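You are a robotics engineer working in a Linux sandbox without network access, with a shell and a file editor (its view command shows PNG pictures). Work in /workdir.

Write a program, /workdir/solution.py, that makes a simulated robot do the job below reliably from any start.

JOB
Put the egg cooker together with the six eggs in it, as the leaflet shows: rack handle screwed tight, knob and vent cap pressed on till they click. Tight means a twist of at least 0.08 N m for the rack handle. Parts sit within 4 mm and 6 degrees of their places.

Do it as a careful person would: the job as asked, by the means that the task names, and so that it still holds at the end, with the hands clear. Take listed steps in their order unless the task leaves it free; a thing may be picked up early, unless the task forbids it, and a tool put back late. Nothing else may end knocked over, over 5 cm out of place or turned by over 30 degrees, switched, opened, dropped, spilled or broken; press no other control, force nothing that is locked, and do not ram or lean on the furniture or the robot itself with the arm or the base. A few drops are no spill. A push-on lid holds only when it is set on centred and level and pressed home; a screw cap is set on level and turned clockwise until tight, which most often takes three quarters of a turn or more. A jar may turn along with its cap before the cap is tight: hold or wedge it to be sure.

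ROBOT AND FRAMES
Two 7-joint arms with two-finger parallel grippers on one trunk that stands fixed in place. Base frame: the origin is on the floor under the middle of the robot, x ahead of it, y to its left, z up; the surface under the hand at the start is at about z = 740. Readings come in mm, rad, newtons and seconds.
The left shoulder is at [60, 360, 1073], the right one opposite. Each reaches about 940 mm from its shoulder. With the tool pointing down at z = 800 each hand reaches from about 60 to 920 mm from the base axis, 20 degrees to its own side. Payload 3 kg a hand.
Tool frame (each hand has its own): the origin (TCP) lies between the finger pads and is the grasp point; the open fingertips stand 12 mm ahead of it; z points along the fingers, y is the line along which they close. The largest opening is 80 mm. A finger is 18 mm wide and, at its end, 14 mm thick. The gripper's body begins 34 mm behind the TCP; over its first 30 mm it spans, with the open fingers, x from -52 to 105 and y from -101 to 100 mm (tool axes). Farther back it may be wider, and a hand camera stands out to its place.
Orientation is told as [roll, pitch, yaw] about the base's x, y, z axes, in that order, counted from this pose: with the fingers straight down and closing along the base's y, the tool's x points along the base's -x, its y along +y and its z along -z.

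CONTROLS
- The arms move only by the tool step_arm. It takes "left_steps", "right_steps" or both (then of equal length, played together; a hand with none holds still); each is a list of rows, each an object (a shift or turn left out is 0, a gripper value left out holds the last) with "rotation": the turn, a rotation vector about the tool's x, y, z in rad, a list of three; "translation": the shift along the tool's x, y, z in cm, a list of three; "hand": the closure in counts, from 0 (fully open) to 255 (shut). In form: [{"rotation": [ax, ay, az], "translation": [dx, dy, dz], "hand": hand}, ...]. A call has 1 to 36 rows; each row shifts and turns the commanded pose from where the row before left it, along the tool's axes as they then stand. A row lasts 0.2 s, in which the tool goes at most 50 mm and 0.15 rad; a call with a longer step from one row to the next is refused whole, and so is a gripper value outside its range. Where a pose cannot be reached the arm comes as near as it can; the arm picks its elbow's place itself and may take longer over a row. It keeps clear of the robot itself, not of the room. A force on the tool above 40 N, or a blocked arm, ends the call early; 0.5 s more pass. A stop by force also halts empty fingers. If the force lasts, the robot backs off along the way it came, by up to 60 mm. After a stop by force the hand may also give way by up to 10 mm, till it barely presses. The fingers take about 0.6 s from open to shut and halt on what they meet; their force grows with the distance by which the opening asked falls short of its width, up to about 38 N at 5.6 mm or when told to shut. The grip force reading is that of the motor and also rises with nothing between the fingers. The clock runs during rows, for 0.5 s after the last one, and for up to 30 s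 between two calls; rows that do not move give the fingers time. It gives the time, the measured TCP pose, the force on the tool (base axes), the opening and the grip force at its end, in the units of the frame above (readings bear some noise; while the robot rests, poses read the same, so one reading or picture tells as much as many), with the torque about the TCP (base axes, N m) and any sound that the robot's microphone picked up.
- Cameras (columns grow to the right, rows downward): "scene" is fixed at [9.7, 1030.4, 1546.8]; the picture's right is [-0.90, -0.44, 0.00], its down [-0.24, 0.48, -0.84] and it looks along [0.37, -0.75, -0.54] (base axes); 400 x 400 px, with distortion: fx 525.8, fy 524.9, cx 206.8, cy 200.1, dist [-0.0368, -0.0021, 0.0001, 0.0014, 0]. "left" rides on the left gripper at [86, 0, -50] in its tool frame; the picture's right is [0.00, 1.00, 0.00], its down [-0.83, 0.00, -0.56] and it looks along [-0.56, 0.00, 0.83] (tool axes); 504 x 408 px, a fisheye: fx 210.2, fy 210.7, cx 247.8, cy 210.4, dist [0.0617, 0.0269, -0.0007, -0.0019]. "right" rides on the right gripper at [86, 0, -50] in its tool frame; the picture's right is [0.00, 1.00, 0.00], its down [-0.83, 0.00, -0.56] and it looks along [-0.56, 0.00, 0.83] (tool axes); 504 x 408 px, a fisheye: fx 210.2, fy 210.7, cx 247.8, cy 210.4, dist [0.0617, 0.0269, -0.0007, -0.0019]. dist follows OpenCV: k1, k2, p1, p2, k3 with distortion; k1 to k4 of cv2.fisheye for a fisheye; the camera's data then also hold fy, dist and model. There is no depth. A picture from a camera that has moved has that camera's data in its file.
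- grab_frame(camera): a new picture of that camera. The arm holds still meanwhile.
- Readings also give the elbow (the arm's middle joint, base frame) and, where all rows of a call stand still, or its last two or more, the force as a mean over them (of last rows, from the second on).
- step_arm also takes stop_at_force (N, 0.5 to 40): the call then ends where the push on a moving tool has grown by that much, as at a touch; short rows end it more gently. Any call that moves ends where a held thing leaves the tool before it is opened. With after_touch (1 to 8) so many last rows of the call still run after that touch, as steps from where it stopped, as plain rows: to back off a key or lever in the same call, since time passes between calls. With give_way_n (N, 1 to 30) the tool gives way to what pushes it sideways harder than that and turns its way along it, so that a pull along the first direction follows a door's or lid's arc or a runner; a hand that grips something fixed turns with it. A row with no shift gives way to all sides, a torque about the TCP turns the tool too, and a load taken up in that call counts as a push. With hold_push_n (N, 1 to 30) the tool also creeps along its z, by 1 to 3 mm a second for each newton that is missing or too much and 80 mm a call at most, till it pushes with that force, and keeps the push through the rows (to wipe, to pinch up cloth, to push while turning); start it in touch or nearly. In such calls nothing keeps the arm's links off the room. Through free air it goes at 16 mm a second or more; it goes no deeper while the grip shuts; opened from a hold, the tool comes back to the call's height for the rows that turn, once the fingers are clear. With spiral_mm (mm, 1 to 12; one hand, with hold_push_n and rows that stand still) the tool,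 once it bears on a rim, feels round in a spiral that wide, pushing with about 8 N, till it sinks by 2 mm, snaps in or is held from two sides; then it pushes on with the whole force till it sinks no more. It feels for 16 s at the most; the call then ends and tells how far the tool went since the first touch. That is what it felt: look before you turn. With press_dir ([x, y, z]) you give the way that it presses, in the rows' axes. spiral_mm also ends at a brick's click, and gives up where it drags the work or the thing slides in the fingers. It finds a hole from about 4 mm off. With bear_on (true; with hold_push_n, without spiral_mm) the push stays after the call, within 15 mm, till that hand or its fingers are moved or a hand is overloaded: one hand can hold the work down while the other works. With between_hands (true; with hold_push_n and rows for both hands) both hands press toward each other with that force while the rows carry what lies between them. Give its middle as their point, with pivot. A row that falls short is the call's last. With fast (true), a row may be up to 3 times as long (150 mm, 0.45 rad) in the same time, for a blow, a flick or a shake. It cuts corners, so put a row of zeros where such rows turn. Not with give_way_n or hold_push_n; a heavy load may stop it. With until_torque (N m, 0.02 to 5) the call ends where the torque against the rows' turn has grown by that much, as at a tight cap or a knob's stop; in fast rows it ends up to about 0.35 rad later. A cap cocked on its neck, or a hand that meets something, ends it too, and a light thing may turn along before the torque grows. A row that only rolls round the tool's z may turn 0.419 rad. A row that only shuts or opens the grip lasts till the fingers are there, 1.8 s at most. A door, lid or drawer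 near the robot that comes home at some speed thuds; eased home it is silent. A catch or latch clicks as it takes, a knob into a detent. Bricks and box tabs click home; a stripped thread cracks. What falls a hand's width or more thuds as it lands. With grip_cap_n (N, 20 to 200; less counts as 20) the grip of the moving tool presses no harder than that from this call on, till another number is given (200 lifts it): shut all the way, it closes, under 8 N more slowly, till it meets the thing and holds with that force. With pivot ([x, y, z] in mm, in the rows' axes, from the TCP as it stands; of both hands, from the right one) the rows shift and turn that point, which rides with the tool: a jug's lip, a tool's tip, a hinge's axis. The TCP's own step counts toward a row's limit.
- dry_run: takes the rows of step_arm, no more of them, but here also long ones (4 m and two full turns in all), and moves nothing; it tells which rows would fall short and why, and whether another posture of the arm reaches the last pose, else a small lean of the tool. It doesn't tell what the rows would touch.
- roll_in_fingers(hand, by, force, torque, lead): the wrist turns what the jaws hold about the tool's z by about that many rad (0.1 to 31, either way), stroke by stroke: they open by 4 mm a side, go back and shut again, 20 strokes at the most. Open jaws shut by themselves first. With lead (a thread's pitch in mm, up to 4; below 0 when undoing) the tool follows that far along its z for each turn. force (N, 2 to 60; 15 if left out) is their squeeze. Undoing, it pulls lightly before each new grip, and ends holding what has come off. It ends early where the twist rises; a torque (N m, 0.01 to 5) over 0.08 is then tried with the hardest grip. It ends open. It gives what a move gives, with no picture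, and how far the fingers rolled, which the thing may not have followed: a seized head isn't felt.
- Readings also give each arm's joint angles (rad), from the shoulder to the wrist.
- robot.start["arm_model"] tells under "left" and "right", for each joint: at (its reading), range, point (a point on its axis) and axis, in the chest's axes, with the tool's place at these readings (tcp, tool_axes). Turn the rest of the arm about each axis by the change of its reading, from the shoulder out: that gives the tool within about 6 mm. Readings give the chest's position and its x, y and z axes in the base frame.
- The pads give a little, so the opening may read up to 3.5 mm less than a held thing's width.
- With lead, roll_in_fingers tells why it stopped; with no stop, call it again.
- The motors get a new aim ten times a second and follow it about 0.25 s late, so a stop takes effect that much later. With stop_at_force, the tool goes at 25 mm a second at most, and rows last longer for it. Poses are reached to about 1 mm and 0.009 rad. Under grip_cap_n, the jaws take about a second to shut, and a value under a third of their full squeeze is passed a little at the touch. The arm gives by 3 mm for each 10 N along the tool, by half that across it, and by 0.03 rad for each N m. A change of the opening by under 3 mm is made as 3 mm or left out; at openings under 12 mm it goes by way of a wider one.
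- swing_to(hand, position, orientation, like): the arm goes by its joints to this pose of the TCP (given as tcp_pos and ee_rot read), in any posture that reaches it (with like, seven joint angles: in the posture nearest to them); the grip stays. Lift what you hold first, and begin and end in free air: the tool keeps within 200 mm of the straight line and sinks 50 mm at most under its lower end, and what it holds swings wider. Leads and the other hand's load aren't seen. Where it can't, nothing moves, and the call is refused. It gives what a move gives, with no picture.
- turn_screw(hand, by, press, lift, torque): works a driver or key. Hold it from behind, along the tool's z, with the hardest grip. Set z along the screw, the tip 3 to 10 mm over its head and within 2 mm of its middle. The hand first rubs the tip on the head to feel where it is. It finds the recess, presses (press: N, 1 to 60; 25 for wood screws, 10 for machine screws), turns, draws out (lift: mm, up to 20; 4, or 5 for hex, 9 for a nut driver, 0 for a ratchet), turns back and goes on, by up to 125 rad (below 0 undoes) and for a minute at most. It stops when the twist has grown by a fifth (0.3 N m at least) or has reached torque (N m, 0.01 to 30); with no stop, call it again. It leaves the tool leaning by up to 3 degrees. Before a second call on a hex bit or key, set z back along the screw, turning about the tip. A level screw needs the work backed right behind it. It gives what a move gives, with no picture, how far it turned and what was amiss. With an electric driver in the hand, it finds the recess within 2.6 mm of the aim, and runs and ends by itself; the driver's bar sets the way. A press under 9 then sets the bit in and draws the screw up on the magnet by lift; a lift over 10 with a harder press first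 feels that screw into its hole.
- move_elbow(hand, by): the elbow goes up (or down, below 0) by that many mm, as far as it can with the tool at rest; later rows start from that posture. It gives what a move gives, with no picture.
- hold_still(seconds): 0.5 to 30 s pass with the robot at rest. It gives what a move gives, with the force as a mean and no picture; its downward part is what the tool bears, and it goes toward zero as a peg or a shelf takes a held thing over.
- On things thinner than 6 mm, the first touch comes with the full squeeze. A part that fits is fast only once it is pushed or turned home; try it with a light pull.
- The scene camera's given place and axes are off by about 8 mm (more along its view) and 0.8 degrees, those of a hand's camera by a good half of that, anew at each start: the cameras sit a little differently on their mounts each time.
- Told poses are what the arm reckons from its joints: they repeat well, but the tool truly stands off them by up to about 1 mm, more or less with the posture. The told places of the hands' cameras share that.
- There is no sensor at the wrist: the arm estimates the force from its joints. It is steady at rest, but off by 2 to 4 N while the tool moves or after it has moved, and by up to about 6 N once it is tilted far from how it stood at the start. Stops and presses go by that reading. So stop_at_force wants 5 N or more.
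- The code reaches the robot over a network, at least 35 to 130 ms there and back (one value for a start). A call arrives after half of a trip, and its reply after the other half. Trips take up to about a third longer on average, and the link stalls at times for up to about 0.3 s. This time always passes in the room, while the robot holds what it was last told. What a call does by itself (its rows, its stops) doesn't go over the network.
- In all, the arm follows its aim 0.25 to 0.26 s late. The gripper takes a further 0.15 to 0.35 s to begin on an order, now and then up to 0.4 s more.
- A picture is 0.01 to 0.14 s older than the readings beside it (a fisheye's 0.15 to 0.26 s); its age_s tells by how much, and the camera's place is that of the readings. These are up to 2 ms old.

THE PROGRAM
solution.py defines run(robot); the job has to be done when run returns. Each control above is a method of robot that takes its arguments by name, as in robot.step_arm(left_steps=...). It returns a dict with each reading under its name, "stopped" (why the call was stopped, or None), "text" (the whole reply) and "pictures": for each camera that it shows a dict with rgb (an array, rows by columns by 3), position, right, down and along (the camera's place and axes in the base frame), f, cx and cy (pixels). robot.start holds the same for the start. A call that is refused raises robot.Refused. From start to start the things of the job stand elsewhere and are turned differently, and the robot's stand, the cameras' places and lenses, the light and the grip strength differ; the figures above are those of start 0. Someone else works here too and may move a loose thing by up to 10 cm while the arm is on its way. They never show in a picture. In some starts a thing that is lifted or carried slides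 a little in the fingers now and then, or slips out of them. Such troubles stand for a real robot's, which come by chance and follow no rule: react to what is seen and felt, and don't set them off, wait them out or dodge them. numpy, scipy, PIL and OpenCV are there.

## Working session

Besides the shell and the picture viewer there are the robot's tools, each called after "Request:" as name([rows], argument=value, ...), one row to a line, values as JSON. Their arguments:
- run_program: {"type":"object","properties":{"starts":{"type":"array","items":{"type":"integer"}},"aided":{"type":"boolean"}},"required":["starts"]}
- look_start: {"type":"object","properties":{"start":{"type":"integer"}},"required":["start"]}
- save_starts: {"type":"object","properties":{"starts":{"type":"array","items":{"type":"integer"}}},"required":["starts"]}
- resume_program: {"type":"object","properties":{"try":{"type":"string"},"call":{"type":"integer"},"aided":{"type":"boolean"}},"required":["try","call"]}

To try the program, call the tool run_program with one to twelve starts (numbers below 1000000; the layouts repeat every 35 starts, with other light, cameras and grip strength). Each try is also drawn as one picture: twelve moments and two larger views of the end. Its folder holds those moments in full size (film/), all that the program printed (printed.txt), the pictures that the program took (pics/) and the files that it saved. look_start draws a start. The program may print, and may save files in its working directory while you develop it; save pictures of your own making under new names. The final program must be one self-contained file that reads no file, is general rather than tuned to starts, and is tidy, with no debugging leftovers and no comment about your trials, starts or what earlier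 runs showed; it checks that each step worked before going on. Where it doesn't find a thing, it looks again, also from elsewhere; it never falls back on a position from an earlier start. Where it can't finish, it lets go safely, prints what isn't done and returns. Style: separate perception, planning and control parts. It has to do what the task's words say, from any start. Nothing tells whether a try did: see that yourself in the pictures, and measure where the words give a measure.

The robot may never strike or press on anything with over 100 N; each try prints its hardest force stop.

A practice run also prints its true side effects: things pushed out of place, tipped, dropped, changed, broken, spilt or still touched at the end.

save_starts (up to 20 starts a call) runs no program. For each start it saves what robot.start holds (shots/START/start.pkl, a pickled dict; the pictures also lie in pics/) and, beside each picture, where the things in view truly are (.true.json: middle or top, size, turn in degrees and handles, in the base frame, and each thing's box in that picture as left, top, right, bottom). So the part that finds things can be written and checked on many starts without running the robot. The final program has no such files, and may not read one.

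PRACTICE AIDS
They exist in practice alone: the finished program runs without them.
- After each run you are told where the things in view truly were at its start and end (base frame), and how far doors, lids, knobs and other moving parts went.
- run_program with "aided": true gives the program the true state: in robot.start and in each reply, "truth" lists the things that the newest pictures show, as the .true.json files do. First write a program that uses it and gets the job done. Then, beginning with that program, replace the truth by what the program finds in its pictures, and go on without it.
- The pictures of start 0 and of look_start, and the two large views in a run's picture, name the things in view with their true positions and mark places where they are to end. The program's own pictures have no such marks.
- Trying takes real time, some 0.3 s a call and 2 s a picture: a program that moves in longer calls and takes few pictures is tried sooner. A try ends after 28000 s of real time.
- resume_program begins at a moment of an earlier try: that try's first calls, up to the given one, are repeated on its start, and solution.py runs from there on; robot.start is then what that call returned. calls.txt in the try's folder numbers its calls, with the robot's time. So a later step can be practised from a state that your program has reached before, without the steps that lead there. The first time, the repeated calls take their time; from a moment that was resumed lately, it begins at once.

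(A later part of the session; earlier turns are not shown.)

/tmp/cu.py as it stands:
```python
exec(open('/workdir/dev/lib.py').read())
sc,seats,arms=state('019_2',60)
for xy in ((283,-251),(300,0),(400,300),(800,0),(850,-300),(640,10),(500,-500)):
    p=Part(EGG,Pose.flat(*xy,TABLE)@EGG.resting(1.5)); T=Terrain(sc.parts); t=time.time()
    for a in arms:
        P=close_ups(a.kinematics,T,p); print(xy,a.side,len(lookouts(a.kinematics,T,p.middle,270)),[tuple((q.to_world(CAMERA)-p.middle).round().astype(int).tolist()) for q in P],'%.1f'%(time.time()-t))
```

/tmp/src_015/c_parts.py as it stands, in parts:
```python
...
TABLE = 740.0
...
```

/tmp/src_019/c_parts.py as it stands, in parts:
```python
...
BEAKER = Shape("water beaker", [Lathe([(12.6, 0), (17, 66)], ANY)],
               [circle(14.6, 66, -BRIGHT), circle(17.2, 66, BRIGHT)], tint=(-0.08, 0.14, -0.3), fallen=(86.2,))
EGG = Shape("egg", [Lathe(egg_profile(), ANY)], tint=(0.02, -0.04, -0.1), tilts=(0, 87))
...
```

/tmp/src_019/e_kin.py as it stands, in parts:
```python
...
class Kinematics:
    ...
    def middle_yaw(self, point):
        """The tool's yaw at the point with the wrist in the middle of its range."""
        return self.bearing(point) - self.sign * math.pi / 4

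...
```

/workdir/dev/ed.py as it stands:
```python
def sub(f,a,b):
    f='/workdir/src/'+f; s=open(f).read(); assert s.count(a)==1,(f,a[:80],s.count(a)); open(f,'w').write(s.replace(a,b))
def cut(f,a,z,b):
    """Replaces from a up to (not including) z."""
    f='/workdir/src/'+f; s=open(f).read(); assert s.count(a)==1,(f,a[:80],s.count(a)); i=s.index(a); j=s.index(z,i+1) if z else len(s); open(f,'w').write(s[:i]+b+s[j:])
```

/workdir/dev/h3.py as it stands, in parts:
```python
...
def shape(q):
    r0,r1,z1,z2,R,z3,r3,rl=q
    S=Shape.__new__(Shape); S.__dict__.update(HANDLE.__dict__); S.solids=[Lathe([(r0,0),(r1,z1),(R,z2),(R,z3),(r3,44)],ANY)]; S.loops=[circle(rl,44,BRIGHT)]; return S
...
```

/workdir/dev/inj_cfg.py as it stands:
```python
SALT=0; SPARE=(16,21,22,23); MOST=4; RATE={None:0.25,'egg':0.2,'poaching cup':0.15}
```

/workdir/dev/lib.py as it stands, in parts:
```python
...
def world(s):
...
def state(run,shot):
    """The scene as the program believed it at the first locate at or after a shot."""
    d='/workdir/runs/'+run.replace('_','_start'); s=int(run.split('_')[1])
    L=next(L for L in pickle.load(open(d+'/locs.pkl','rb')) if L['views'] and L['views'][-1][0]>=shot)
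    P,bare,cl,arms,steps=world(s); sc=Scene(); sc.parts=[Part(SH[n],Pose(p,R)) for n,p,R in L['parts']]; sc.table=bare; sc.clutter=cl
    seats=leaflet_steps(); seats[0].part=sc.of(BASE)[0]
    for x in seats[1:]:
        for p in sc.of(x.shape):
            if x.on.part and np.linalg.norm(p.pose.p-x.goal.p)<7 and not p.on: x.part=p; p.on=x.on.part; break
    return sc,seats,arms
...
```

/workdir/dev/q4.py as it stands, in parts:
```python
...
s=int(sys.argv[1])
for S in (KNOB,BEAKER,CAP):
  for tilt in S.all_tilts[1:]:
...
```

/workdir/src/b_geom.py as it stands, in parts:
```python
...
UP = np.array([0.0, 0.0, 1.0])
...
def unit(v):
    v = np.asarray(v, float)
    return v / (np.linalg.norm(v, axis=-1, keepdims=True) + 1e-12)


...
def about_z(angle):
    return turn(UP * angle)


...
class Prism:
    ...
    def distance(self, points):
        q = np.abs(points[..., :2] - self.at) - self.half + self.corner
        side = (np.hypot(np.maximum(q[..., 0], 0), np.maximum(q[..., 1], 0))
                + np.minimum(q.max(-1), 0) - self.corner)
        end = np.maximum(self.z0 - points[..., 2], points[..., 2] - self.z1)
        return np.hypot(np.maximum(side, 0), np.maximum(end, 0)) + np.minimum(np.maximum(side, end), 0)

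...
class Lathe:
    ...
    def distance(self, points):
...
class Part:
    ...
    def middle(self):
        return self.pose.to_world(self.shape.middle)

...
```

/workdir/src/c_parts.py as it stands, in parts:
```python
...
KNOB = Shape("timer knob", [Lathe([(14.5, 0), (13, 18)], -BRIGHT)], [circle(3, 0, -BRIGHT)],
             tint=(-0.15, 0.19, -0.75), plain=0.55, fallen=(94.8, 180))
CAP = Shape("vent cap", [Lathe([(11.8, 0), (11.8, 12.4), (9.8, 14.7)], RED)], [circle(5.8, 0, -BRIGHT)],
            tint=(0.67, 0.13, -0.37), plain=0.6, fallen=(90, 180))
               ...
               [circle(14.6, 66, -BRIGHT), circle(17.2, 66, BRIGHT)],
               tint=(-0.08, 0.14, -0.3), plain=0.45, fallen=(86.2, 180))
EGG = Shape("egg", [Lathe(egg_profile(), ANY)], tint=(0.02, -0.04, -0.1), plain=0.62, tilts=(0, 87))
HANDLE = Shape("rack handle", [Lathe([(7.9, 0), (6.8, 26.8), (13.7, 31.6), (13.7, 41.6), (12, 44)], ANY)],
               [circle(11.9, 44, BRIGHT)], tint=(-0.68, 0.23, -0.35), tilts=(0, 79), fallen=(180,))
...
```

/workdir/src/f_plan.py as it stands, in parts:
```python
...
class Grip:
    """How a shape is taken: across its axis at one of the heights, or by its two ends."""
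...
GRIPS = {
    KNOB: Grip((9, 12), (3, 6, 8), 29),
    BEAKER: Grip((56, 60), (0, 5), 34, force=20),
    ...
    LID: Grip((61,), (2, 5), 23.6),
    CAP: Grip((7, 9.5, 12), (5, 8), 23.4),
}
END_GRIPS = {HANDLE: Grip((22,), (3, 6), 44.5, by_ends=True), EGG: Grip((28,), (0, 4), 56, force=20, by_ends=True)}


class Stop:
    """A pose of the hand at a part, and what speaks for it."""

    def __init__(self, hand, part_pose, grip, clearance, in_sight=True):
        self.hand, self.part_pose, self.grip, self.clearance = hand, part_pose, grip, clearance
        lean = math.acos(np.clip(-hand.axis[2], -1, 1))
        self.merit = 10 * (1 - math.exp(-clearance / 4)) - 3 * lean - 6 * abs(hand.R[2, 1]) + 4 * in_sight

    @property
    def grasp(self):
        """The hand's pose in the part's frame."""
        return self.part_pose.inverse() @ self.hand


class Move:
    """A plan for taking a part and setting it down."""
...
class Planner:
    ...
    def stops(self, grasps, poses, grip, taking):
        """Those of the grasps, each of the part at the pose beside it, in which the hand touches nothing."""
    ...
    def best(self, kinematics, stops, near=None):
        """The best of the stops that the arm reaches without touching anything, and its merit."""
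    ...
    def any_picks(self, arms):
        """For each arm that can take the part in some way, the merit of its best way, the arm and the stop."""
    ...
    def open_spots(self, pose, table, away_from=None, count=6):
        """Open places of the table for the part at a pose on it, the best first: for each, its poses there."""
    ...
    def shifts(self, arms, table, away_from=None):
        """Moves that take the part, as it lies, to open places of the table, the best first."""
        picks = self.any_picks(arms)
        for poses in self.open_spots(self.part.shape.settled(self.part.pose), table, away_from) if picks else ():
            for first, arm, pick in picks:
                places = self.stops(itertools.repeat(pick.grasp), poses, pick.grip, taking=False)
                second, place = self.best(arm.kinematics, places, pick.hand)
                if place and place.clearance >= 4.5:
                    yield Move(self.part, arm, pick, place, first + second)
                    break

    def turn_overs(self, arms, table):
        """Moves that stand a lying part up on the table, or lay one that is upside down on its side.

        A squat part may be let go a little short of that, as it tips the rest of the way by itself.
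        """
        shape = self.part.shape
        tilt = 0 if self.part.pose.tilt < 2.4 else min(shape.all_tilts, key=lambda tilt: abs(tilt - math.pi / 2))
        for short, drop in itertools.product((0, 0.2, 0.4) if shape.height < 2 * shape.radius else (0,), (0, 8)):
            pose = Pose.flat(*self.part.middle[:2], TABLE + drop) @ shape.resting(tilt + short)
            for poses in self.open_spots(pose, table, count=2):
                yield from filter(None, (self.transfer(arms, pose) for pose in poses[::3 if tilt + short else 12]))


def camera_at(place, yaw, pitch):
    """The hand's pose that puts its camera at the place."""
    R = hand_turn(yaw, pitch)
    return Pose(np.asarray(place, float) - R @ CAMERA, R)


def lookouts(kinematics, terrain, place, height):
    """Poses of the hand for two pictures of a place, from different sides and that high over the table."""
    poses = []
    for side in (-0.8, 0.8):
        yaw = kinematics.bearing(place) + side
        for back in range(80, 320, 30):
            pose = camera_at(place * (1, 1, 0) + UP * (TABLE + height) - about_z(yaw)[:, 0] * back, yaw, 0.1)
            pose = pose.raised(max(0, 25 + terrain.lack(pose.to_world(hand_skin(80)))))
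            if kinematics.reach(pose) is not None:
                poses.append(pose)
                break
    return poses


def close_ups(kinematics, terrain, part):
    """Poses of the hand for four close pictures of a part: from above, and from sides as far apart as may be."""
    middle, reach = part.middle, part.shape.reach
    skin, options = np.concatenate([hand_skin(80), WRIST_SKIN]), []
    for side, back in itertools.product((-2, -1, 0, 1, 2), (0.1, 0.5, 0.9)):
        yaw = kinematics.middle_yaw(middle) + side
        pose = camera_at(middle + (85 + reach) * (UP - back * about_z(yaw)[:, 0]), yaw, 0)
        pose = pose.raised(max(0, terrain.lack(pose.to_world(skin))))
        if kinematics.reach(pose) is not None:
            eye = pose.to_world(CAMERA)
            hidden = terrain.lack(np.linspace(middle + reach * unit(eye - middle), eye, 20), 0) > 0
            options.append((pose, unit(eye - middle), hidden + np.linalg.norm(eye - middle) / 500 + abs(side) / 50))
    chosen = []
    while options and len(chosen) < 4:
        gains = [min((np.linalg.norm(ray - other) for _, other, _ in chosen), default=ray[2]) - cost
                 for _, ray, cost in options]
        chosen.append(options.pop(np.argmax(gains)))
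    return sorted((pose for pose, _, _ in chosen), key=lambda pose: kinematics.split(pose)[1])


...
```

```bash
cd /workdir; cat > /tmp/e5.py <<'E'
exec(open('/workdir/dev/ed.py').read())
sub('f_plan.py','''        for back in range(80, 320, 30):
            pose = camera_at(place * (1, 1, 0) + UP * (TABLE + height) - about_z(yaw)[:, 0] * back, yaw, 0.1)
''','''        for back, pitch in [(back, 0.1) for back in range(80, 320, 30)] + [(30, 0.5), (-30, 0.7)]:
            pose = camera_at(place * (1, 1, 0) + UP * (TABLE + height) - about_z(yaw)[:, 0] * back, yaw, pitch)
''')
sub('f_plan.py','''    for side, back in itertools.product((-2, -1, 0, 1, 2), (0.1, 0.5, 0.9)):
        yaw = kinematics.middle_yaw(middle) + side
        pose = camera_at(middle + (85 + reach) * (UP - back * about_z(yaw)[:, 0]), yaw, 0)
''','''    stances = [(0.1, 0), (0.5, 0), (0.9, 0), (0.1, 0.5), (-0.5, 0.7), (0.9, -0.3)]
    for side, (back, pitch) in itertools.product((-2, -1, 0, 1, 2), stances):
        yaw = kinematics.middle_yaw(middle) + side
        pose = camera_at(middle + (85 + reach) * (UP - back * about_z(yaw)[:, 0]), yaw, pitch)
''')
sub('f_plan.py','''            options.append((pose, unit(eye - middle), hidden + np.linalg.norm(eye - middle) / 500 + abs(side) / 50))
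''','''            cost = hidden + np.linalg.norm(eye - middle) / 500 + abs(side) / 50 + abs(pitch) / 2
            options.append((pose, unit(eye - middle), cost))
''')
sub('f_plan.py','KNOB: Grip((9, 12),','KNOB: Grip((9, 12, 6),')
sub('f_plan.py','CAP: Grip((7, 9.5, 12),','CAP: Grip((7, 9.5, 12, 4),')
sub('f_plan.py','''        for short, drop in itertools.product((0, 0.2, 0.4) if shape.height < 2 * shape.radius else (0,), (0, 8)):
''','''        squat = shape.height < 2 * shape.radius
        for drop, short in itertools.product((0, 8, 18), (0, 0.2, 0.35)) if squat else ((0, 0), (8, 0)):
''')
sub('c_parts.py','fallen=(86.2, 180)','fallen=(86.2,)')
E
python3 /tmp/e5.py; export OMP_NUM_THREADS=1; python3 /tmp/cu.py | head -6; sed -i 's/for S in (KNOB,BEAKER,CAP)/for S in (KNOB,CAP)/' dev/q4.py;  (python3 dev/q4.py 0; python3 dev/q4.py 5) > /tmp/a.txt 2>&1 & (python3 dev/q4.py 2; python3 dev/q4.py 9) > /tmp/b.txt 2>&1; wait; cat /tmp/a.txt /tmp/b.txt | cut -c1-220
```

```text
(283, -251) left 2 [(-37, 43, 113), (101, 14, 113), (43, 92, 113), (-11, 0, 113)] 0.0
(283, -251) right 2 [(41, -39, 113), (55, 13, 141), (-4, -11, 113), (-35, 44, 113)] 0.1
(300, 0) left 2 [(82, -60, 113), (2, 11, 113), (20, 100, 113), (-99, -23, 113)] 0.1
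(300, 0) right 2 [(-99, 23, 113), (20, -100, 113), (2, -11, 113), (82, 60, 113)] 0.1
(400, 300) left 2 [(100, 18, 113), (-6, 9, 113), (-58, 83, 113), (-52, -88, 113)] 0.1
(400, 300) right 2 [(-101, 12, 113), (3, -11, 113), (31, -97, 113), (75, 69, 113)] 0.1
0 timer knob 95 37s r knob l c6.0/18.0 l18/60 tilt20 drop18; [r knob r c18.0/12.0 l0/0]
0 timer knob 180 22s r knob r c9.0/12.0 l30/35 tilt115 drop0; r knob r c18.0/12.0 l5/5 tilt95 drop0; [r knob r c3.0/4.5 l25/70]
0 vent cap 90 1s [nt cap r c18.0/6.0 l50/40]
0 vent cap 180 7s nt cap l c18.0/18.0 l30/49 tilt101 drop0; [nt cap l c3.0/6.0 l50/40]
5 timer knob 95 94s r knob r c12.0/18.0 l5/5 tilt95 drop0; r knob l c18.0/6.0 l5/5 tilt95 drop0; [r knob l c6.0/6.0 l25/70]
5 timer knob 180 51s r knob r c12.0/18.0 l30/44 tilt106 drop0; r knob r c3.0/9.0 l15/61 tilt20 drop18; [r knob r c18.0/12.0 l0/0]
5 vent cap 90 38s STUCK
5 vent cap 180 9s nt cap l c18.0/18.0 l30/49 tilt101 drop0; nt cap l c18.0/18.0 l0/0 tilt90 drop0; [nt cap l c18.0/6.0 l50/40]
2 timer knob 95 26s r knob l c1.5/9.0 l35/35 tilt95 drop0; [r knob l c18.0/6.0 l25/70]
2 timer knob 180 58s r knob l c1.5/6.0 l40/40 tilt180 drop0; r knob r c6.0/3.0 l40/25 tilt115 drop0; r knob r c12.0/6.0 l18/60 tilt20 drop18; [r knob r c18.0/12.0 l0/0]
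2 vent cap 90 1s [nt cap l c18.0/6.0 l50/40]
2 vent cap 180 8s nt cap l c18.0/18.0 l30/49 tilt101 drop0; [nt cap l c18.0/6.0 l50/40]
9 timer knob 95 109s ng cup r c9.0/18.0 l30/30 tilt0 drop0; ng cup l c12.0/18.0 l0/0 tilt0 drop0; [beaker r c18.0/18.0 l0/0] [rack l c18.0/18.0 l0/0]
9 timer knob 180 67s ng cup r c9.0/18.0 l30/30 tilt0 drop0; ng cup l c12.0/18.0 l0/0 tilt0 drop0; r knob l c4.5/4.5 l30/55 tilt95 drop18; [beaker r c18.0/18.0 l0/0]
9 vent cap 90 1s [nt cap l c6.0/6.0 l50/40]
9 vent cap 180 7s nt cap r c12.0/18.0 l30/49 tilt101 drop0; [nt cap l c12.0/4.5 l20/70]
```

```bash
cd /workdir; cat > /tmp/e6.py <<'E'
exec(open('/workdir/dev/ed.py').read())
cut('f_plan.py','''        """Moves that take the part, as it lies, to open''','    def turn_overs','''        """Moves that take the part, as it lies, to open places of the table, the best first.

        For one that lies on its side there is a move for each of several headings.
        """
        picks, settled = self.any_picks(arms), self.part.shape.settled(self.part.pose)
        headings = 4 if math.sin(settled.tilt) > 0.5 else 1
        for poses in self.open_spots(settled, table, away_from) if picks else ():
            for group in np.array_split(poses, headings):
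                for first, arm, pick in picks:
                    places = self.stops(itertools.repeat(pick.grasp), group, pick.grip, taking=False)
                    second, place = self.best(arm.kinematics, places, pick.hand)
                    if place and place.clearance >= 4.5:
                        yield Move(self.part, arm, pick, place, first + second)
                        break

''')
E
python3 /tmp/e6.py; export OMP_NUM_THREADS=1; (python3 dev/q4.py 0; python3 dev/q4.py 5) > /tmp/a.txt 2>&1 & (python3 dev/q4.py 2; python3 dev/q4.py 9) > /tmp/b.txt 2>&1; wait; cat /tmp/a.txt /tmp/b.txt | cut -c1-220; cat > /tmp/z.py <<'E'
exec(open('/workdir/dev/lib.py').read())
for s,S in ((5,CAP),(9,KNOB)):
    P,bare,cl,arms,steps=world(s); p=[q for q in P if q.shape is S][0]
    print(s,p.middle,sorted((round(q.distance(p.middle[None])[0]),q.shape.name) for q in P if q is not p)[:3])
E
python3 /tmp/z.py
```

```text
0 timer knob 95 36s r knob l c6.0/18.0 l18/60 tilt20 drop18; [r knob r c18.0/12.0 l0/0]
0 timer knob 180 19s r knob r c9.0/12.0 l30/35 tilt115 drop0; r knob r c18.0/18.0 l5/5 tilt95 drop0; [r knob r c6.0/6.0 l25/70]
0 vent cap 90 1s [nt cap r c18.0/6.0 l50/40]
0 vent cap 180 6s nt cap l c18.0/18.0 l30/49 tilt101 drop0; [nt cap l c3.0/6.0 l50/40]
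5 timer knob 95 13s r knob r c12.0/12.0 l5/5 tilt95 drop0; [r knob l c18.0/6.0 l25/70]
5 timer knob 180 19s r knob r c12.0/18.0 l30/44 tilt106 drop0; r knob r c18.0/9.0 l5/5 tilt95 drop0; [r knob l c18.0/6.0 l25/70]
5 vent cap 90 35s STUCK
5 vent cap 180 9s nt cap l c18.0/18.0 l30/49 tilt101 drop0; nt cap l c18.0/18.0 l0/0 tilt90 drop0; [nt cap r c18.0/6.0 l50/40]
2 timer knob 95 24s r knob l c1.5/9.0 l35/35 tilt95 drop0; [r knob l c18.0/6.0 l25/70]
2 timer knob 180 54s r knob l c1.5/6.0 l40/40 tilt180 drop0; r knob r c6.0/3.0 l40/25 tilt115 drop0; r knob r c12.0/6.0 l18/60 tilt20 drop18; [r knob r c18.0/12.0 l0/0]
2 vent cap 90 1s [nt cap l c18.0/6.0 l50/40]
2 vent cap 180 7s nt cap l c18.0/18.0 l30/49 tilt101 drop0; [nt cap l c18.0/6.0 l50/40]
9 timer knob 95 102s ng cup r c9.0/18.0 l30/30 tilt0 drop0; ng cup l c12.0/18.0 l0/0 tilt0 drop0; [beaker r c18.0/18.0 l0/0] [rack l c18.0/18.0 l0/0]
9 timer knob 180 66s ng cup r c9.0/18.0 l30/30 tilt0 drop0; ng cup l c12.0/18.0 l0/0 tilt0 drop0; r knob l c4.5/4.5 l30/55 tilt95 drop18; [beaker r c18.0/18.0 l0/0]
9 vent cap 90 0s [nt cap l c6.0/6.0 l50/40]
9 vent cap 180 6s nt cap r c12.0/18.0 l30/49 tilt101 drop0; [nt cap l c12.0/4.5 l20/70]
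5 [479.57  73.02 747.35] [(29, 'rack'), (50, 'base'), (114, 'upper tier')]
9 [847.48 101.58 749.  ] [(37, 'poaching cup'), (67, 'base'), (74, 'upper tier')]
```

```bash
cd /workdir; cat > /tmp/e7.py <<'E'
exec(open('/workdir/dev/ed.py').read())
cut('f_plan.py','END_GRIPS =','class Stop:','''END_GRIPS = {
    KNOB: Grip((9,), (3, 6), 18, by_ends=True),
    HANDLE: Grip((22,), (3, 6), 44.5, by_ends=True),
    EGG: Grip((28,), (0, 4), 56, force=20, by_ends=True),
    CAP: Grip((7.3,), (3, 6), 14.7, by_ends=True),
}


''')
E
python3 /tmp/e7.py; export OMP_NUM_THREADS=1; sed -i "s/s=int(run.split('_')\[1\])$/s=int(run.split('_')[1])%35/" dev/lib.py; grep -n "%35" dev/lib.py | cut -c1-150; python3 dev/q4.py 5 | cut -c1-200 & python3 dev/t3.py "[3,7]" | cut -c1-400; wait
echo "SALT=1; SPARE=(); MOST=5; RATE={None:0.22,'egg':0.4,'poaching cup':0.25}" > dev/inj_cfg.py; dev/mk.sh dev/inj_cfg.py dev/inj.py dev/dbg.py
```

```text
88:    d='/workdir/runs/'+run.replace('_','_start'); s=int(run.split('_')[1])%35
5 timer knob 95 14s r knob r c12.0/12.0 l5/5 tilt95 drop0; [r knob l c18.0/6.0 l25/70]
5 timer knob 180 19s r knob r c12.0/18.0 l30/44 tilt106 drop0; r knob r c18.0/9.0 l5/5 tilt95 drop0; [r knob l c18.0/6.0 l25/70]
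5 vent cap 90 2s nt capE l c12.0/18.0 l20/20 tilt90 drop0; [nt cap l c18.0/6.0 l50/40]
5 vent cap 180 9s nt cap l c18.0/18.0 l30/49 tilt101 drop0; nt cap l c18.0/18.0 l0/0 tilt90 drop0; [nt cap r c18.0/6.0 l50/40]
3 29s max 10s handleE l c9.0/18.0 l1/1 [ 503. -148.]->[430. 180. 752.];
7 36s max 16s ng cup r c12.0/4.5 l0/0 [716.  59.]->[ 565. -120.  756.];
```

Request:
run_program(starts=[42,43,44,45,46,47,48,49,50,52], aided=true)

```text
start 42: the program ran to its end; ended at 284 s after 143 calls; force stops 0; side effects: none; picture: runs/020_start42/film.png
truly, at the start (base frame, mm): egg cooker base middle [548.0, 40.0, 768.0], turned -90.0 degrees; egg rack middle [500.0, 272.0, 765.0], turned 89.0 degrees; fresh egg middle [508.0, -185.0, 772.0], turned -98.0 degrees; fresh egg middle [579.0, -196.0, 772.0], turned -98.0 degrees; fresh egg middle [499.0, -247.0, 772.0], turned -98.0 degrees; fresh egg middle [571.0, -257.0, 772.0], turned -98.0 degrees; fresh egg middle [490.0, -308.0, 772.0], turned -98.0 degrees; fresh egg middle [562.0, -318.0, 772.0], turned -98.0 degrees; upper tier middle [722.0, 301.0, 799.0], turned -91.0 degrees; poaching cup middle [821.0, -45.0, 756.0], turned -40.0 degrees; poaching cup middle [796.0, 111.0, 756.0], turned 1.0 degrees; poaching cup middle [716.0, 60.0, 756.0], turned -10.0 degrees; poaching cup middle [723.0, -19.0, 756.0], turned -176.0 degrees; cooker lid middle [743.0, -276.0, 778.0], turned 6.0 degrees; water beaker middle [640.0, -115.0, 773.0], turned -74.0 degrees; rack handle middle [430.0, -108.0, 752.0], turned -76.0 degrees
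truly, at the end (base frame, mm): egg cooker base middle [550.0, 39.0, 768.0], turned -90.0 degrees; egg rack middle [585.0, 38.0, 805.0], turned 90.0 degrees; fresh egg middle [508.0, -185.0, 772.0], turned -98.0 degrees; fresh egg middle [579.0, -196.0, 772.0], turned -98.0 degrees; fresh egg middle [499.0, -247.0, 772.0], turned -98.0 degrees; fresh egg middle [571.0, -257.0, 772.0], turned -98.0 degrees; fresh egg middle [490.0, -308.0, 772.0], turned -98.0 degrees; fresh egg middle [562.0, -318.0, 772.0], turned -98.0 degrees; upper tier middle [722.0, 301.0, 799.0], turned -91.0 degrees; poaching cup middle [821.0, -45.0, 756.0], turned -40.0 degrees; poaching cup middle [491.0, -105.0, 756.0], turned 31.0 degrees; poaching cup middle [716.0, 60.0, 756.0], turned -10.0 degrees; poaching cup middle [723.0, -19.0, 756.0], turned -176.0 degrees; cooker lid middle [743.0, -276.0, 778.0], turned 6.0 degrees; water beaker middle [469.0, -1.0, 787.0], turned -56.0 degrees; rack handle middle [585.0, 38.0, 846.0], turned -9.0 degrees
Stopped: the rack handle has shifted. Not in place: rack handle, egg, upper tier, poaching cup, lid, vent cap.

start 43: the program ran to its end; ended at 1420 s after 515 calls; force stops 0; side effects: none; picture: runs/020_start43/film.png
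truly, at the start (base frame, mm): egg cooker base middle [584.0, 44.0, 768.0], turned -91.0 degrees; egg rack middle [567.0, 287.0, 765.0], turned -95.0 degrees; fresh egg middle [533.0, -183.0, 772.0], turned -94.0 degrees; fresh egg middle [581.0, -104.0, 768.0], turned -88.0 degrees; fresh egg middle [530.0, -245.0, 772.0], turned -94.0 degrees; fresh egg middle [601.0, -249.0, 772.0], turned -94.0 degrees; fresh egg middle [526.0, -307.0, 772.0], turned -94.0 degrees; fresh egg middle [597.0, -311.0, 772.0], turned -94.0 degrees; upper tier middle [739.0, 295.0, 799.0], turned -86.0 degrees; poaching cup middle [756.0, 127.0, 756.0], turned -92.0 degrees; poaching cup middle [767.0, 40.0, 756.0], turned -90.0 degrees; poaching cup middle [806.0, -42.0, 756.0], turned 112.0 degrees; poaching cup middle [854.0, 63.0, 756.0], turned 126.0 degrees; cooker lid middle [776.0, -235.0, 778.0], turned -92.0 degrees; water beaker middle [638.0, -103.0, 773.0], turned -96.0 degrees; rack handle middle [482.0, -111.0, 762.0], turned -103.0 degrees
truly, at the end (base frame, mm): egg cooker base middle [582.0, 45.0, 768.0], turned -91.0 degrees; egg rack middle [613.0, 43.0, 805.0], turned -91.0 degrees; fresh egg middle [579.0, 104.0, 813.0], turned -53.0 degrees; fresh egg middle [578.0, 44.0, 813.0], turned 130.0 degrees; fresh egg middle [722.0, -6.0, 761.0], turned -179.0 degrees; fresh egg middle [648.0, 43.0, 813.0], turned -137.0 degrees; fresh egg middle [649.0, 103.0, 813.0], turned -54.0 degrees; fresh egg middle [656.0, -213.0, 761.0], turned -180.0 degrees; upper tier middle [739.0, 295.0, 799.0], turned -86.0 degrees; poaching cup middle [756.0, 127.0, 756.0], turned -92.0 degrees; poaching cup middle [767.0, 40.0, 756.0], turned -90.0 degrees; poaching cup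 middle [806.0, -42.0, 756.0], turned 112.0 degrees; poaching cup middle [854.0, 63.0, 756.0], turned 126.0 degrees; cooker lid middle [776.0, -269.0, 778.0], turned 58.0 degrees; water beaker middle [499.0, 5.0, 787.0], turned -77.0 degrees; rack handle middle [613.0, 43.0, 843.0], turned -103.0 degrees
Stopped: the hand didn't get round the egg. Not in place: egg, upper tier, poaching cup, lid, vent cap.

start 44: the program ran to its end; ended at 1956 s after 684 calls; force stops 0; side effects: none; picture: runs/020_start44/film.png
truly, at the start (base frame, mm): egg cooker base middle [597.0, 41.0, 768.0], turned -90.0 degrees; egg rack middle [529.0, 308.0, 765.0], turned -87.0 degrees; fresh egg middle [580.0, -186.0, 772.0], turned -96.0 degrees; fresh egg middle [652.0, -193.0, 772.0], turned -96.0 degrees; fresh egg middle [574.0, -248.0, 772.0], turned -96.0 degrees; fresh egg middle [646.0, -254.0, 772.0], turned -96.0 degrees; fresh egg middle [568.0, -309.0, 772.0], turned -96.0 degrees; fresh egg middle [640.0, -316.0, 772.0], turned -96.0 degrees; upper tier middle [793.0, 291.0, 799.0], turned 161.0 degrees; poaching cup middle [780.0, 122.0, 756.0], turned -89.0 degrees; poaching cup middle [761.0, 29.0, 756.0], turned -85.0 degrees; poaching cup middle [766.0, -62.0, 756.0], turned -87.0 degrees; poaching cup middle [847.0, -74.0, 756.0], turned -98.0 degrees; cooker lid middle [817.0, -228.0, 778.0], turned -88.0 degrees; water beaker middle [598.0, -107.0, 773.0], turned 115.0 degrees; rack handle middle [698.0, -98.0, 752.0], turned 90.0 degrees
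truly, at the end (base frame, mm): egg cooker base middle [596.0, 39.0, 768.0], turned -91.0 degrees; egg rack middle [628.0, 38.0, 805.0], turned -90.0 degrees; fresh egg middle [663.0, -22.0, 812.0], turned -29.0 degrees; fresh egg middle [663.0, 38.0, 813.0], turned -98.0 degrees; fresh egg middle [593.0, 38.0, 813.0], turned 18.0 degrees; fresh egg middle [593.0, -22.0, 813.0], turned -175.0 degrees; fresh egg middle [593.0, 98.0, 812.0], turned -60.0 degrees; fresh egg middle [716.0, -258.0, 761.0], turned -163.0 degrees; upper tier middle [793.0, 291.0, 799.0], turned 161.0 degrees; poaching cup middle [780.0, 122.0, 756.0], turned -89.0 degrees; poaching cup middle [761.0, 29.0, 756.0], turned -85.0 degrees; poaching cup middle [766.0, -62.0, 756.0], turned -87.0 degrees; poaching cup middle [488.0, -121.0, 756.0], turned 20.0 degrees; cooker lid middle [817.0, -228.0, 778.0], turned -88.0 degrees; water beaker middle [514.0, 0.0, 787.0], turned 154.0 degrees; rack handle middle [628.0, 38.0, 843.0], turned 113.0 degrees
Stopped: there is no way to go on with the egg. Not in place: egg, upper tier, poaching cup, lid, vent cap.

start 45: the program ran to its end; ended at 1505 s after 490 calls; force stops 0; side effects: none; picture: runs/020_start45/film.png
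truly, at the start (base frame, mm): egg cooker base middle [497.0, -60.0, 768.0], turned -90.0 degrees; egg rack middle [471.0, 229.0, 765.0], turned -115.0 degrees; fresh egg middle [403.0, -285.0, 772.0], turned -83.0 degrees; fresh egg middle [654.0, -63.0, 768.0], turned -63.0 degrees; fresh egg middle [410.0, -347.0, 772.0], turned -83.0 degrees; fresh egg middle [760.0, -295.0, 768.0], turned 8.0 degrees; fresh egg middle [418.0, -408.0, 772.0], turned -83.0 degrees; fresh egg middle [489.0, -400.0, 772.0], turned -83.0 degrees; upper tier middle [713.0, 209.0, 799.0], turned 161.0 degrees; poaching cup middle [663.0, 45.0, 756.0], turned -116.0 degrees; poaching cup middle [753.0, 44.0, 756.0], turned 85.0 degrees; poaching cup middle [660.0, -156.0, 756.0], turned -92.0 degrees; poaching cup middle [781.0, -127.0, 756.0], turned 31.0 degrees; cooker lid middle [638.0, -335.0, 778.0], turned -89.0 degrees; water beaker middle [521.0, -209.0, 773.0], turned -82.0 degrees; rack handle middle [431.0, -206.0, 762.0], turned -96.0 degrees
truly, at the end (base frame, mm): egg cooker base middle [498.0, -61.0, 768.0], turned -90.0 degrees; egg rack middle [530.0, -62.0, 805.0], turned -89.0 degrees; fresh egg middle [495.0, -62.0, 813.0], turned 53.0 degrees; fresh egg middle [566.0, -57.0, 815.0], turned 4.0 degrees; fresh egg middle [464.0, -224.0, 761.0], turned 111.0 degrees; fresh egg middle [677.0, -61.0, 762.0], turned 33.0 degrees; fresh egg middle [565.0, -1.0, 813.0], turned 46.0 degrees; fresh egg middle [495.0, -2.0, 813.0], turned 6.0 degrees; upper tier middle [713.0, 209.0, 799.0], turned 161.0 degrees; poaching cup middle [663.0, 45.0, 756.0], turned -116.0 degrees; poaching cup middle [753.0, 44.0, 756.0], turned 85.0 degrees; poaching cup middle [660.0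, -156.0, 756.0], turned -92.0 degrees; poaching cup middle [781.0, -127.0, 756.0], turned 31.0 degrees; cooker lid middle [638.0, -335.0, 778.0], turned -89.0 degrees; water beaker middle [416.0, -100.0, 787.0], turned -121.0 degrees; rack handle middle [530.0, -62.0, 843.0], turned -95.0 degrees
Stopped: the hand didn't get round the egg. Not in place: egg, upper tier, poaching cup, lid, vent cap.

start 46: the program ran to its end; ended at 1233 s after 497 calls; force stops 0; side effects: none; picture: runs/020_start46/film.png
truly, at the start (base frame, mm): egg cooker base middle [548.0, 40.0, 768.0], turned -90.0 degrees; egg rack middle [509.0, 314.0, 765.0], turned -11.0 degrees; fresh egg middle [399.0, -146.0, 768.0], turned -13.0 degrees; fresh egg middle [544.0, -179.0, 772.0], turned -86.0 degrees; fresh egg middle [477.0, -246.0, 772.0], turned -86.0 degrees; fresh egg middle [549.0, -241.0, 772.0], turned -86.0 degrees; fresh egg middle [416.0, -304.0, 768.0], turned -173.0 degrees; fresh egg middle [553.0, -302.0, 772.0], turned -86.0 degrees; upper tier middle [753.0, 292.0, 799.0], turned -101.0 degrees; poaching cup middle [727.0, 113.0, 756.0], turned -92.0 degrees; poaching cup middle [836.0, -210.0, 756.0], turned -157.0 degrees; poaching cup middle [817.0, 48.0, 756.0], turned -81.0 degrees; poaching cup middle [836.0, -90.0, 756.0], turned -89.0 degrees; cooker lid middle [687.0, -222.0, 778.0], turned -88.0 degrees; water beaker middle [698.0, 35.0, 773.0], turned 178.0 degrees; rack handle middle [495.0, -105.0, 762.0], turned -94.0 degrees
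truly, at the end (base frame, mm): egg cooker base middle [547.0, 39.0, 768.0], turned -89.0 degrees; egg rack middle [579.0, 41.0, 805.0], turned -89.0 degrees; fresh egg middle [614.0, 41.0, 813.0], turned 79.0 degrees; fresh egg middle [545.0, 40.0, 813.0], turned 20.0 degrees; fresh egg middle [616.0, -19.0, 813.0], turned 8.0 degrees; fresh egg middle [546.0, -20.0, 812.0], turned -89.0 degrees; fresh egg middle [543.0, 100.0, 812.0], turned 31.0 degrees; upper tier middle [581.0, 40.0, 847.0], turned -89.0 degrees; poaching cup middle [547.0, 90.0, 878.0], turned -73.0 degrees; poaching cup middle [549.0, -11.0, 878.0], turned -156.0 degrees; poaching cup middle [616.0, -10.0, 878.0], turned 136.0 degrees; poaching cup middle [611.0, 91.0, 878.0], turned -100.0 degrees; cooker lid middle [582.0, 41.0, 914.0], turned -89.0 degrees; water beaker middle [466.0, -3.0, 787.0], turned -180.0 degrees; steam vent cap middle [582.0, 41.0, 954.0], turned -88.0 degrees; timer knob middle [468.0, 75.0, 779.0], turned 26.0 degrees

start 47: the program ran to its end; ended at 866 s after 294 calls; force stops 0; side effects: none; picture: runs/020_start47/film.png
truly, at the start (base frame, mm): egg cooker base middle [497.0, 41.0, 768.0], turned -90.0 degrees; egg rack middle [482.0, 299.0, 765.0], turned -93.0 degrees; fresh egg middle [413.0, -166.0, 772.0], turned -84.0 degrees; fresh egg middle [666.0, -70.0, 768.0], turned 26.0 degrees; fresh egg middle [420.0, -228.0, 772.0], turned -84.0 degrees; fresh egg middle [491.0, -221.0, 772.0], turned -84.0 degrees; fresh egg middle [426.0, -290.0, 772.0], turned -84.0 degrees; fresh egg middle [498.0, -282.0, 772.0], turned -84.0 degrees; upper tier middle [657.0, 280.0, 799.0], turned -92.0 degrees; poaching cup middle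 [667.0, 130.0, 756.0], turned -90.0 degrees; poaching cup middle [768.0, -102.0, 756.0], turned 180.0 degrees; poaching cup middle [673.0, 14.0, 756.0], turned 165.0 degrees; poaching cup middle [786.0, -5.0, 756.0], turned 27.0 degrees; cooker lid middle [672.0, -244.0, 778.0], turned -9.0 degrees; water beaker middle [589.0, -99.0, 773.0], turned -177.0 degrees; rack handle middle [407.0, -95.0, 762.0], turned -90.0 degrees
truly, at the end (base frame, mm): egg cooker base middle [496.0, 42.0, 768.0], turned -91.0 degrees; egg rack middle [446.0, 228.0, 789.0], turned -65.0 degrees; fresh egg middle [413.0, -166.0, 772.0], turned -84.0 degrees; fresh egg middle [666.0, -70.0, 768.0], turned 26.0 degrees; fresh egg middle [420.0, -228.0, 772.0], turned -84.0 degrees; fresh egg middle [491.0, -221.0, 772.0], turned -84.0 degrees; fresh egg middle [426.0, -290.0, 772.0], turned -84.0 degrees; fresh egg middle [498.0, -282.0, 772.0], turned -84.0 degrees; upper tier middle [657.0, 280.0, 799.0], turned -92.0 degrees; poaching cup middle [667.0, 130.0, 756.0], turned -90.0 degrees; poaching cup middle [768.0, -102.0, 756.0], turned 180.0 degrees; poaching cup middle [673.0, 14.0, 756.0], turned 165.0 degrees; poaching cup middle [786.0, -5.0, 756.0], turned 27.0 degrees; cooker lid middle [672.0, -244.0, 778.0], turned -9.0 degrees; water beaker middle [453.0, -84.0, 755.0], turned 28.0 degrees; rack handle middle [393.0, -108.0, 752.0], turned -34.0 degrees
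Stopped: the rack isn't where it was. Not in place: water beaker, rack, rack handle, egg, upper tier, poaching cup, lid, vent cap.

start 48: the program ran to its end; ended at 1215 s after 353 calls; force stops 0; side effects: none; picture: runs/020_start48/film.png
truly, at the start (base frame, mm): egg cooker base middle [547.0, -110.0, 768.0], turned -90.0 degrees; egg rack middle [493.0, 155.0, 765.0], turned -91.0 degrees; fresh egg middle [457.0, -326.0, 772.0], turned -96.0 degrees; fresh egg middle [529.0, -333.0, 772.0], turned -96.0 degrees; fresh egg middle [451.0, -388.0, 772.0], turned -96.0 degrees; fresh egg middle [523.0, -395.0, 772.0], turned -96.0 degrees; fresh egg middle [445.0, -450.0, 772.0], turned -96.0 degrees; fresh egg middle [517.0, -457.0, 772.0], turned -96.0 degrees; upper tier middle [720.0, 144.0, 799.0], turned 13.0 degrees; poaching cup middle [725.0, -7.0, 756.0], turned -107.0 degrees; poaching cup middle [706.0, -91.0, 756.0], turned -90.0 degrees; poaching cup middle [732.0, -202.0, 756.0], turned -80.0 degrees; poaching cup middle [812.0, -94.0, 756.0], turned -90.0 degrees; cooker lid middle [714.0, -375.0, 778.0], turned -89.0 degrees; water beaker middle [591.0, -257.0, 773.0], turned -87.0 degrees; rack handle middle [524.0, -255.0, 752.0], turned 158.0 degrees
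truly, at the end (base frame, mm): egg cooker base middle [547.0, -110.0, 768.0], turned -90.0 degrees; egg rack middle [580.0, -111.0, 805.0], turned -90.0 degrees; fresh egg middle [457.0, -326.0, 772.0], turned -96.0 degrees; fresh egg middle [529.0, -333.0, 772.0], turned -96.0 degrees; fresh egg middle [451.0, -388.0, 772.0], turned -96.0 degrees; fresh egg middle [523.0, -395.0, 772.0], turned -96.0 degrees; fresh egg middle [445.0, -450.0, 772.0], turned -96.0 degrees; fresh egg middle [517.0, -457.0, 772.0], turned -96.0 degrees; upper tier middle [720.0, 144.0, 799.0], turned 13.0 degrees; poaching cup middle [725.0, -7.0, 756.0], turned -107.0 degrees; poaching cup middle [706.0, -91.0, 756.0], turned -90.0 degrees; poaching cup middle [732.0, -202.0, 756.0], turned -80.0 degrees; poaching cup middle [812.0, -94.0, 756.0], turned -90.0 degrees; cooker lid middle [714.0, -375.0, 778.0], turned -89.0 degrees; water beaker middle [466.0, -150.0, 787.0], turned -165.0 degrees; rack handle middle [442.0, -12.0, 752.0], turned -92.0 degrees
Stopped: there is no way to go on with the rack handle. Not in place: rack handle, egg, upper tier, poaching cup, lid, vent cap.

start 49: the program ran to its end; ended at 3059 s after 1057 calls; force stops 0; side effects: none; picture: runs/020_start49/film.png
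truly, at the start (base frame, mm): egg cooker base middle [503.0, -6.0, 768.0], turned -90.0 degrees; egg rack middle [523.0, 286.0, 765.0], turned 179.0 degrees; fresh egg middle [375.0, -237.0, 768.0], turned -86.0 degrees; fresh egg middle [498.0, -248.0, 772.0], turned -94.0 degrees; fresh egg middle [422.0, -305.0, 772.0], turned -94.0 degrees; fresh egg middle [758.0, -181.0, 768.0], turned -173.0 degrees; fresh egg middle [417.0, -367.0, 772.0], turned -94.0 degrees; fresh egg middle [772.0, -282.0, 768.0], turned -31.0 degrees; upper tier middle [714.0, 241.0, 799.0], turned -87.0 degrees; poaching cup middle [718.0, 71.0, 756.0], turned -88.0 degrees; poaching cup middle [668.0, -20.0, 756.0], turned -75.0 degrees; poaching cup middle [667.0, -100.0, 756.0], turned -90.0 degrees; poaching cup middle [767.0, -36.0, 756.0], turned -84.0 degrees; cooker lid middle [637.0, -272.0, 778.0], turned -88.0 degrees; water beaker middle [530.0, -176.0, 773.0], turned -87.0 degrees; rack handle middle [455.0, -157.0, 752.0], turned -81.0 degrees
truly, at the end (base frame, mm): egg cooker base middle [509.0, 10.0, 768.0], turned -89.0 degrees; egg rack middle [541.0, 10.0, 805.0], turned 92.0 degrees; fresh egg middle [578.0, -49.0, 813.0], turned 64.0 degrees; fresh egg middle [503.0, 68.0, 813.0], turned 179.0 degrees; fresh egg middle [508.0, -51.0, 813.0], turned -107.0 degrees; fresh egg middle [506.0, 8.0, 813.0], turned 12.0 degrees; fresh egg middle [574.0, 71.0, 813.0], turned -94.0 degrees; fresh egg middle [792.0, -259.0, 761.0], turned -145.0 degrees; upper tier middle [714.0, 241.0, 799.0], turned -87.0 degrees; poaching cup middle [385.0, 195.0, 756.0], turned -118.0 degrees; poaching cup middle [668.0, -20.0, 756.0], turned -75.0 degrees; poaching cup middle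 [667.0, -100.0, 756.0], turned -90.0 degrees; poaching cup middle [767.0, -36.0, 756.0], turned -84.0 degrees; cooker lid middle [637.0, -272.0, 778.0], turned -88.0 degrees; water beaker middle [429.0, -34.0, 787.0], turned -55.0 degrees; rack handle middle [541.0, 10.0, 843.0], turned -103.0 degrees
Stopped: there is no way to go on with the egg. Not in place: egg, upper tier, poaching cup, lid, vent cap.

start 50: the program ran to its end; ended at 1215 s after 487 calls; force stops 0; side effects: none; picture: runs/020_start50/film.png
truly, at the start (base frame, mm): egg cooker base middle [547.0, -110.0, 768.0], turned -90.0 degrees; egg rack middle [556.0, 151.0, 765.0], turned -97.0 degrees; fresh egg middle [475.0, -351.0, 772.0], turned -85.0 degrees; fresh egg middle [547.0, -345.0, 772.0], turned -85.0 degrees; fresh egg middle [480.0, -413.0, 772.0], turned -85.0 degrees; fresh egg middle [552.0, -407.0, 772.0], turned -85.0 degrees; fresh egg middle [401.0, -468.0, 768.0], turned 66.0 degrees; fresh egg middle [557.0, -469.0, 772.0], turned -85.0 degrees; upper tier middle [774.0, 144.0, 799.0], turned 85.0 degrees; poaching cup middle [723.0, -26.0, 756.0], turned -92.0 degrees; poaching cup middle [738.0, -103.0, 756.0], turned -87.0 degrees; poaching cup middle [704.0, -210.0, 756.0], turned -89.0 degrees; poaching cup middle [820.0, -199.0, 756.0], turned -86.0 degrees; cooker lid middle [762.0, -383.0, 778.0], turned -79.0 degrees; water beaker middle [534.0, -251.0, 773.0], turned -19.0 degrees; rack handle middle [438.0, -251.0, 752.0], turned 151.0 degrees
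truly, at the end (base frame, mm): egg cooker base middle [546.0, -110.0, 768.0], turned -89.0 degrees; egg rack middle [577.0, -109.0, 805.0], turned -89.0 degrees; fresh egg middle [543.0, -169.0, 813.0], turned -86.0 degrees; fresh egg middle [613.0, -168.0, 813.0], turned 22.0 degrees; fresh egg middle [541.0, -49.0, 813.0], turned 33.0 degrees; fresh egg middle [542.0, -110.0, 813.0], turned 58.0 degrees; upper tier middle [578.0, -111.0, 847.0], turned 91.0 degrees; poaching cup middle [611.0, -160.0, 878.0], turned -93.0 degrees; poaching cup middle [545.0, -160.0, 878.0], turned -63.0 degrees; poaching cup middle [610.0, -60.0, 878.0], turned -142.0 degrees; poaching cup middle [545.0, -61.0, 878.0], turned -85.0 degrees; cooker lid middle [579.0, -110.0, 914.0], turned -90.0 degrees; water beaker middle [464.0, -152.0, 787.0], turned -58.0 degrees; steam vent cap middle [579.0, -110.0, 954.0], turned -104.0 degrees; timer knob middle [467.0, -73.0, 779.0], turned -25.0 degrees; dye box middle [492.0, -555.0, 748.0], turned -2.0 degrees

start 52: the program ran to its end; ended at 2656 s after 727 calls; force stops 0; side effects: none; picture: runs/020_start52/film.png
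truly, at the start (base frame, mm): egg cooker base middle [494.0, 51.0, 768.0], turned -90.0 degrees; egg rack middle [457.0, 290.0, 765.0], turned -87.0 degrees; fresh egg middle [434.0, -188.0, 772.0], turned -92.0 degrees; fresh egg middle [506.0, -191.0, 772.0], turned -92.0 degrees; fresh egg middle [432.0, -250.0, 772.0], turned -92.0 degrees; fresh egg middle [499.0, -112.0, 768.0], turned -11.0 degrees; fresh egg middle [348.0, -297.0, 768.0], turned 152.0 degrees; fresh egg middle [501.0, -315.0, 772.0], turned -92.0 degrees; upper tier middle [625.0, 280.0, 799.0], turned -89.0 degrees; poaching cup middle [759.0, 313.0, 756.0], turned -100.0 degrees; poaching cup middle [661.0, -70.0, 756.0], turned 105.0 degrees; poaching cup middle [777.0, -189.0, 756.0], turned -173.0 degrees; poaching cup middle [672.0, 59.0, 756.0], turned 76.0 degrees; cooker lid middle [634.0, -230.0, 778.0], turned -91.0 degrees; water beaker middle [772.0, -82.0, 773.0], turned 20.0 degrees; rack handle middle [404.0, -107.0, 762.0], turned -98.0 degrees
truly, at the end (base frame, mm): egg cooker base middle [492.0, 52.0, 768.0], turned -90.0 degrees; egg rack middle [525.0, 51.0, 805.0], turned -90.0 degrees; fresh egg middle [560.0, -9.0, 813.0], turned -132.0 degrees; fresh egg middle [560.0, 111.0, 813.0], turned -125.0 degrees; fresh egg middle [490.0, -9.0, 813.0], turned 72.0 degrees; fresh egg middle [490.0, 55.0, 814.0], turned -7.0 degrees; fresh egg middle [560.0, 51.0, 813.0], turned -101.0 degrees; fresh egg middle [490.0, 111.0, 813.0], turned -39.0 degrees; upper tier middle [625.0, 280.0, 799.0], turned -89.0 degrees; poaching cup middle [759.0, 313.0, 756.0], turned -100.0 degrees; poaching cup middle [661.0, -70.0, 756.0], turned 105.0 degrees; poaching cup middle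 [777.0, -189.0, 756.0], turned -173.0 degrees; poaching cup middle [637.0, 14.0, 756.0], turned 17.0 degrees; cooker lid middle [634.0, -230.0, 778.0], turned -91.0 degrees; water beaker middle [411.0, 11.0, 787.0], turned 21.0 degrees; rack handle middle [525.0, 51.0, 843.0], turned -97.0 degrees
Stopped: there is no way to go on with the egg. Not in place: egg, upper tier, poaching cup, lid, vent cap.
```

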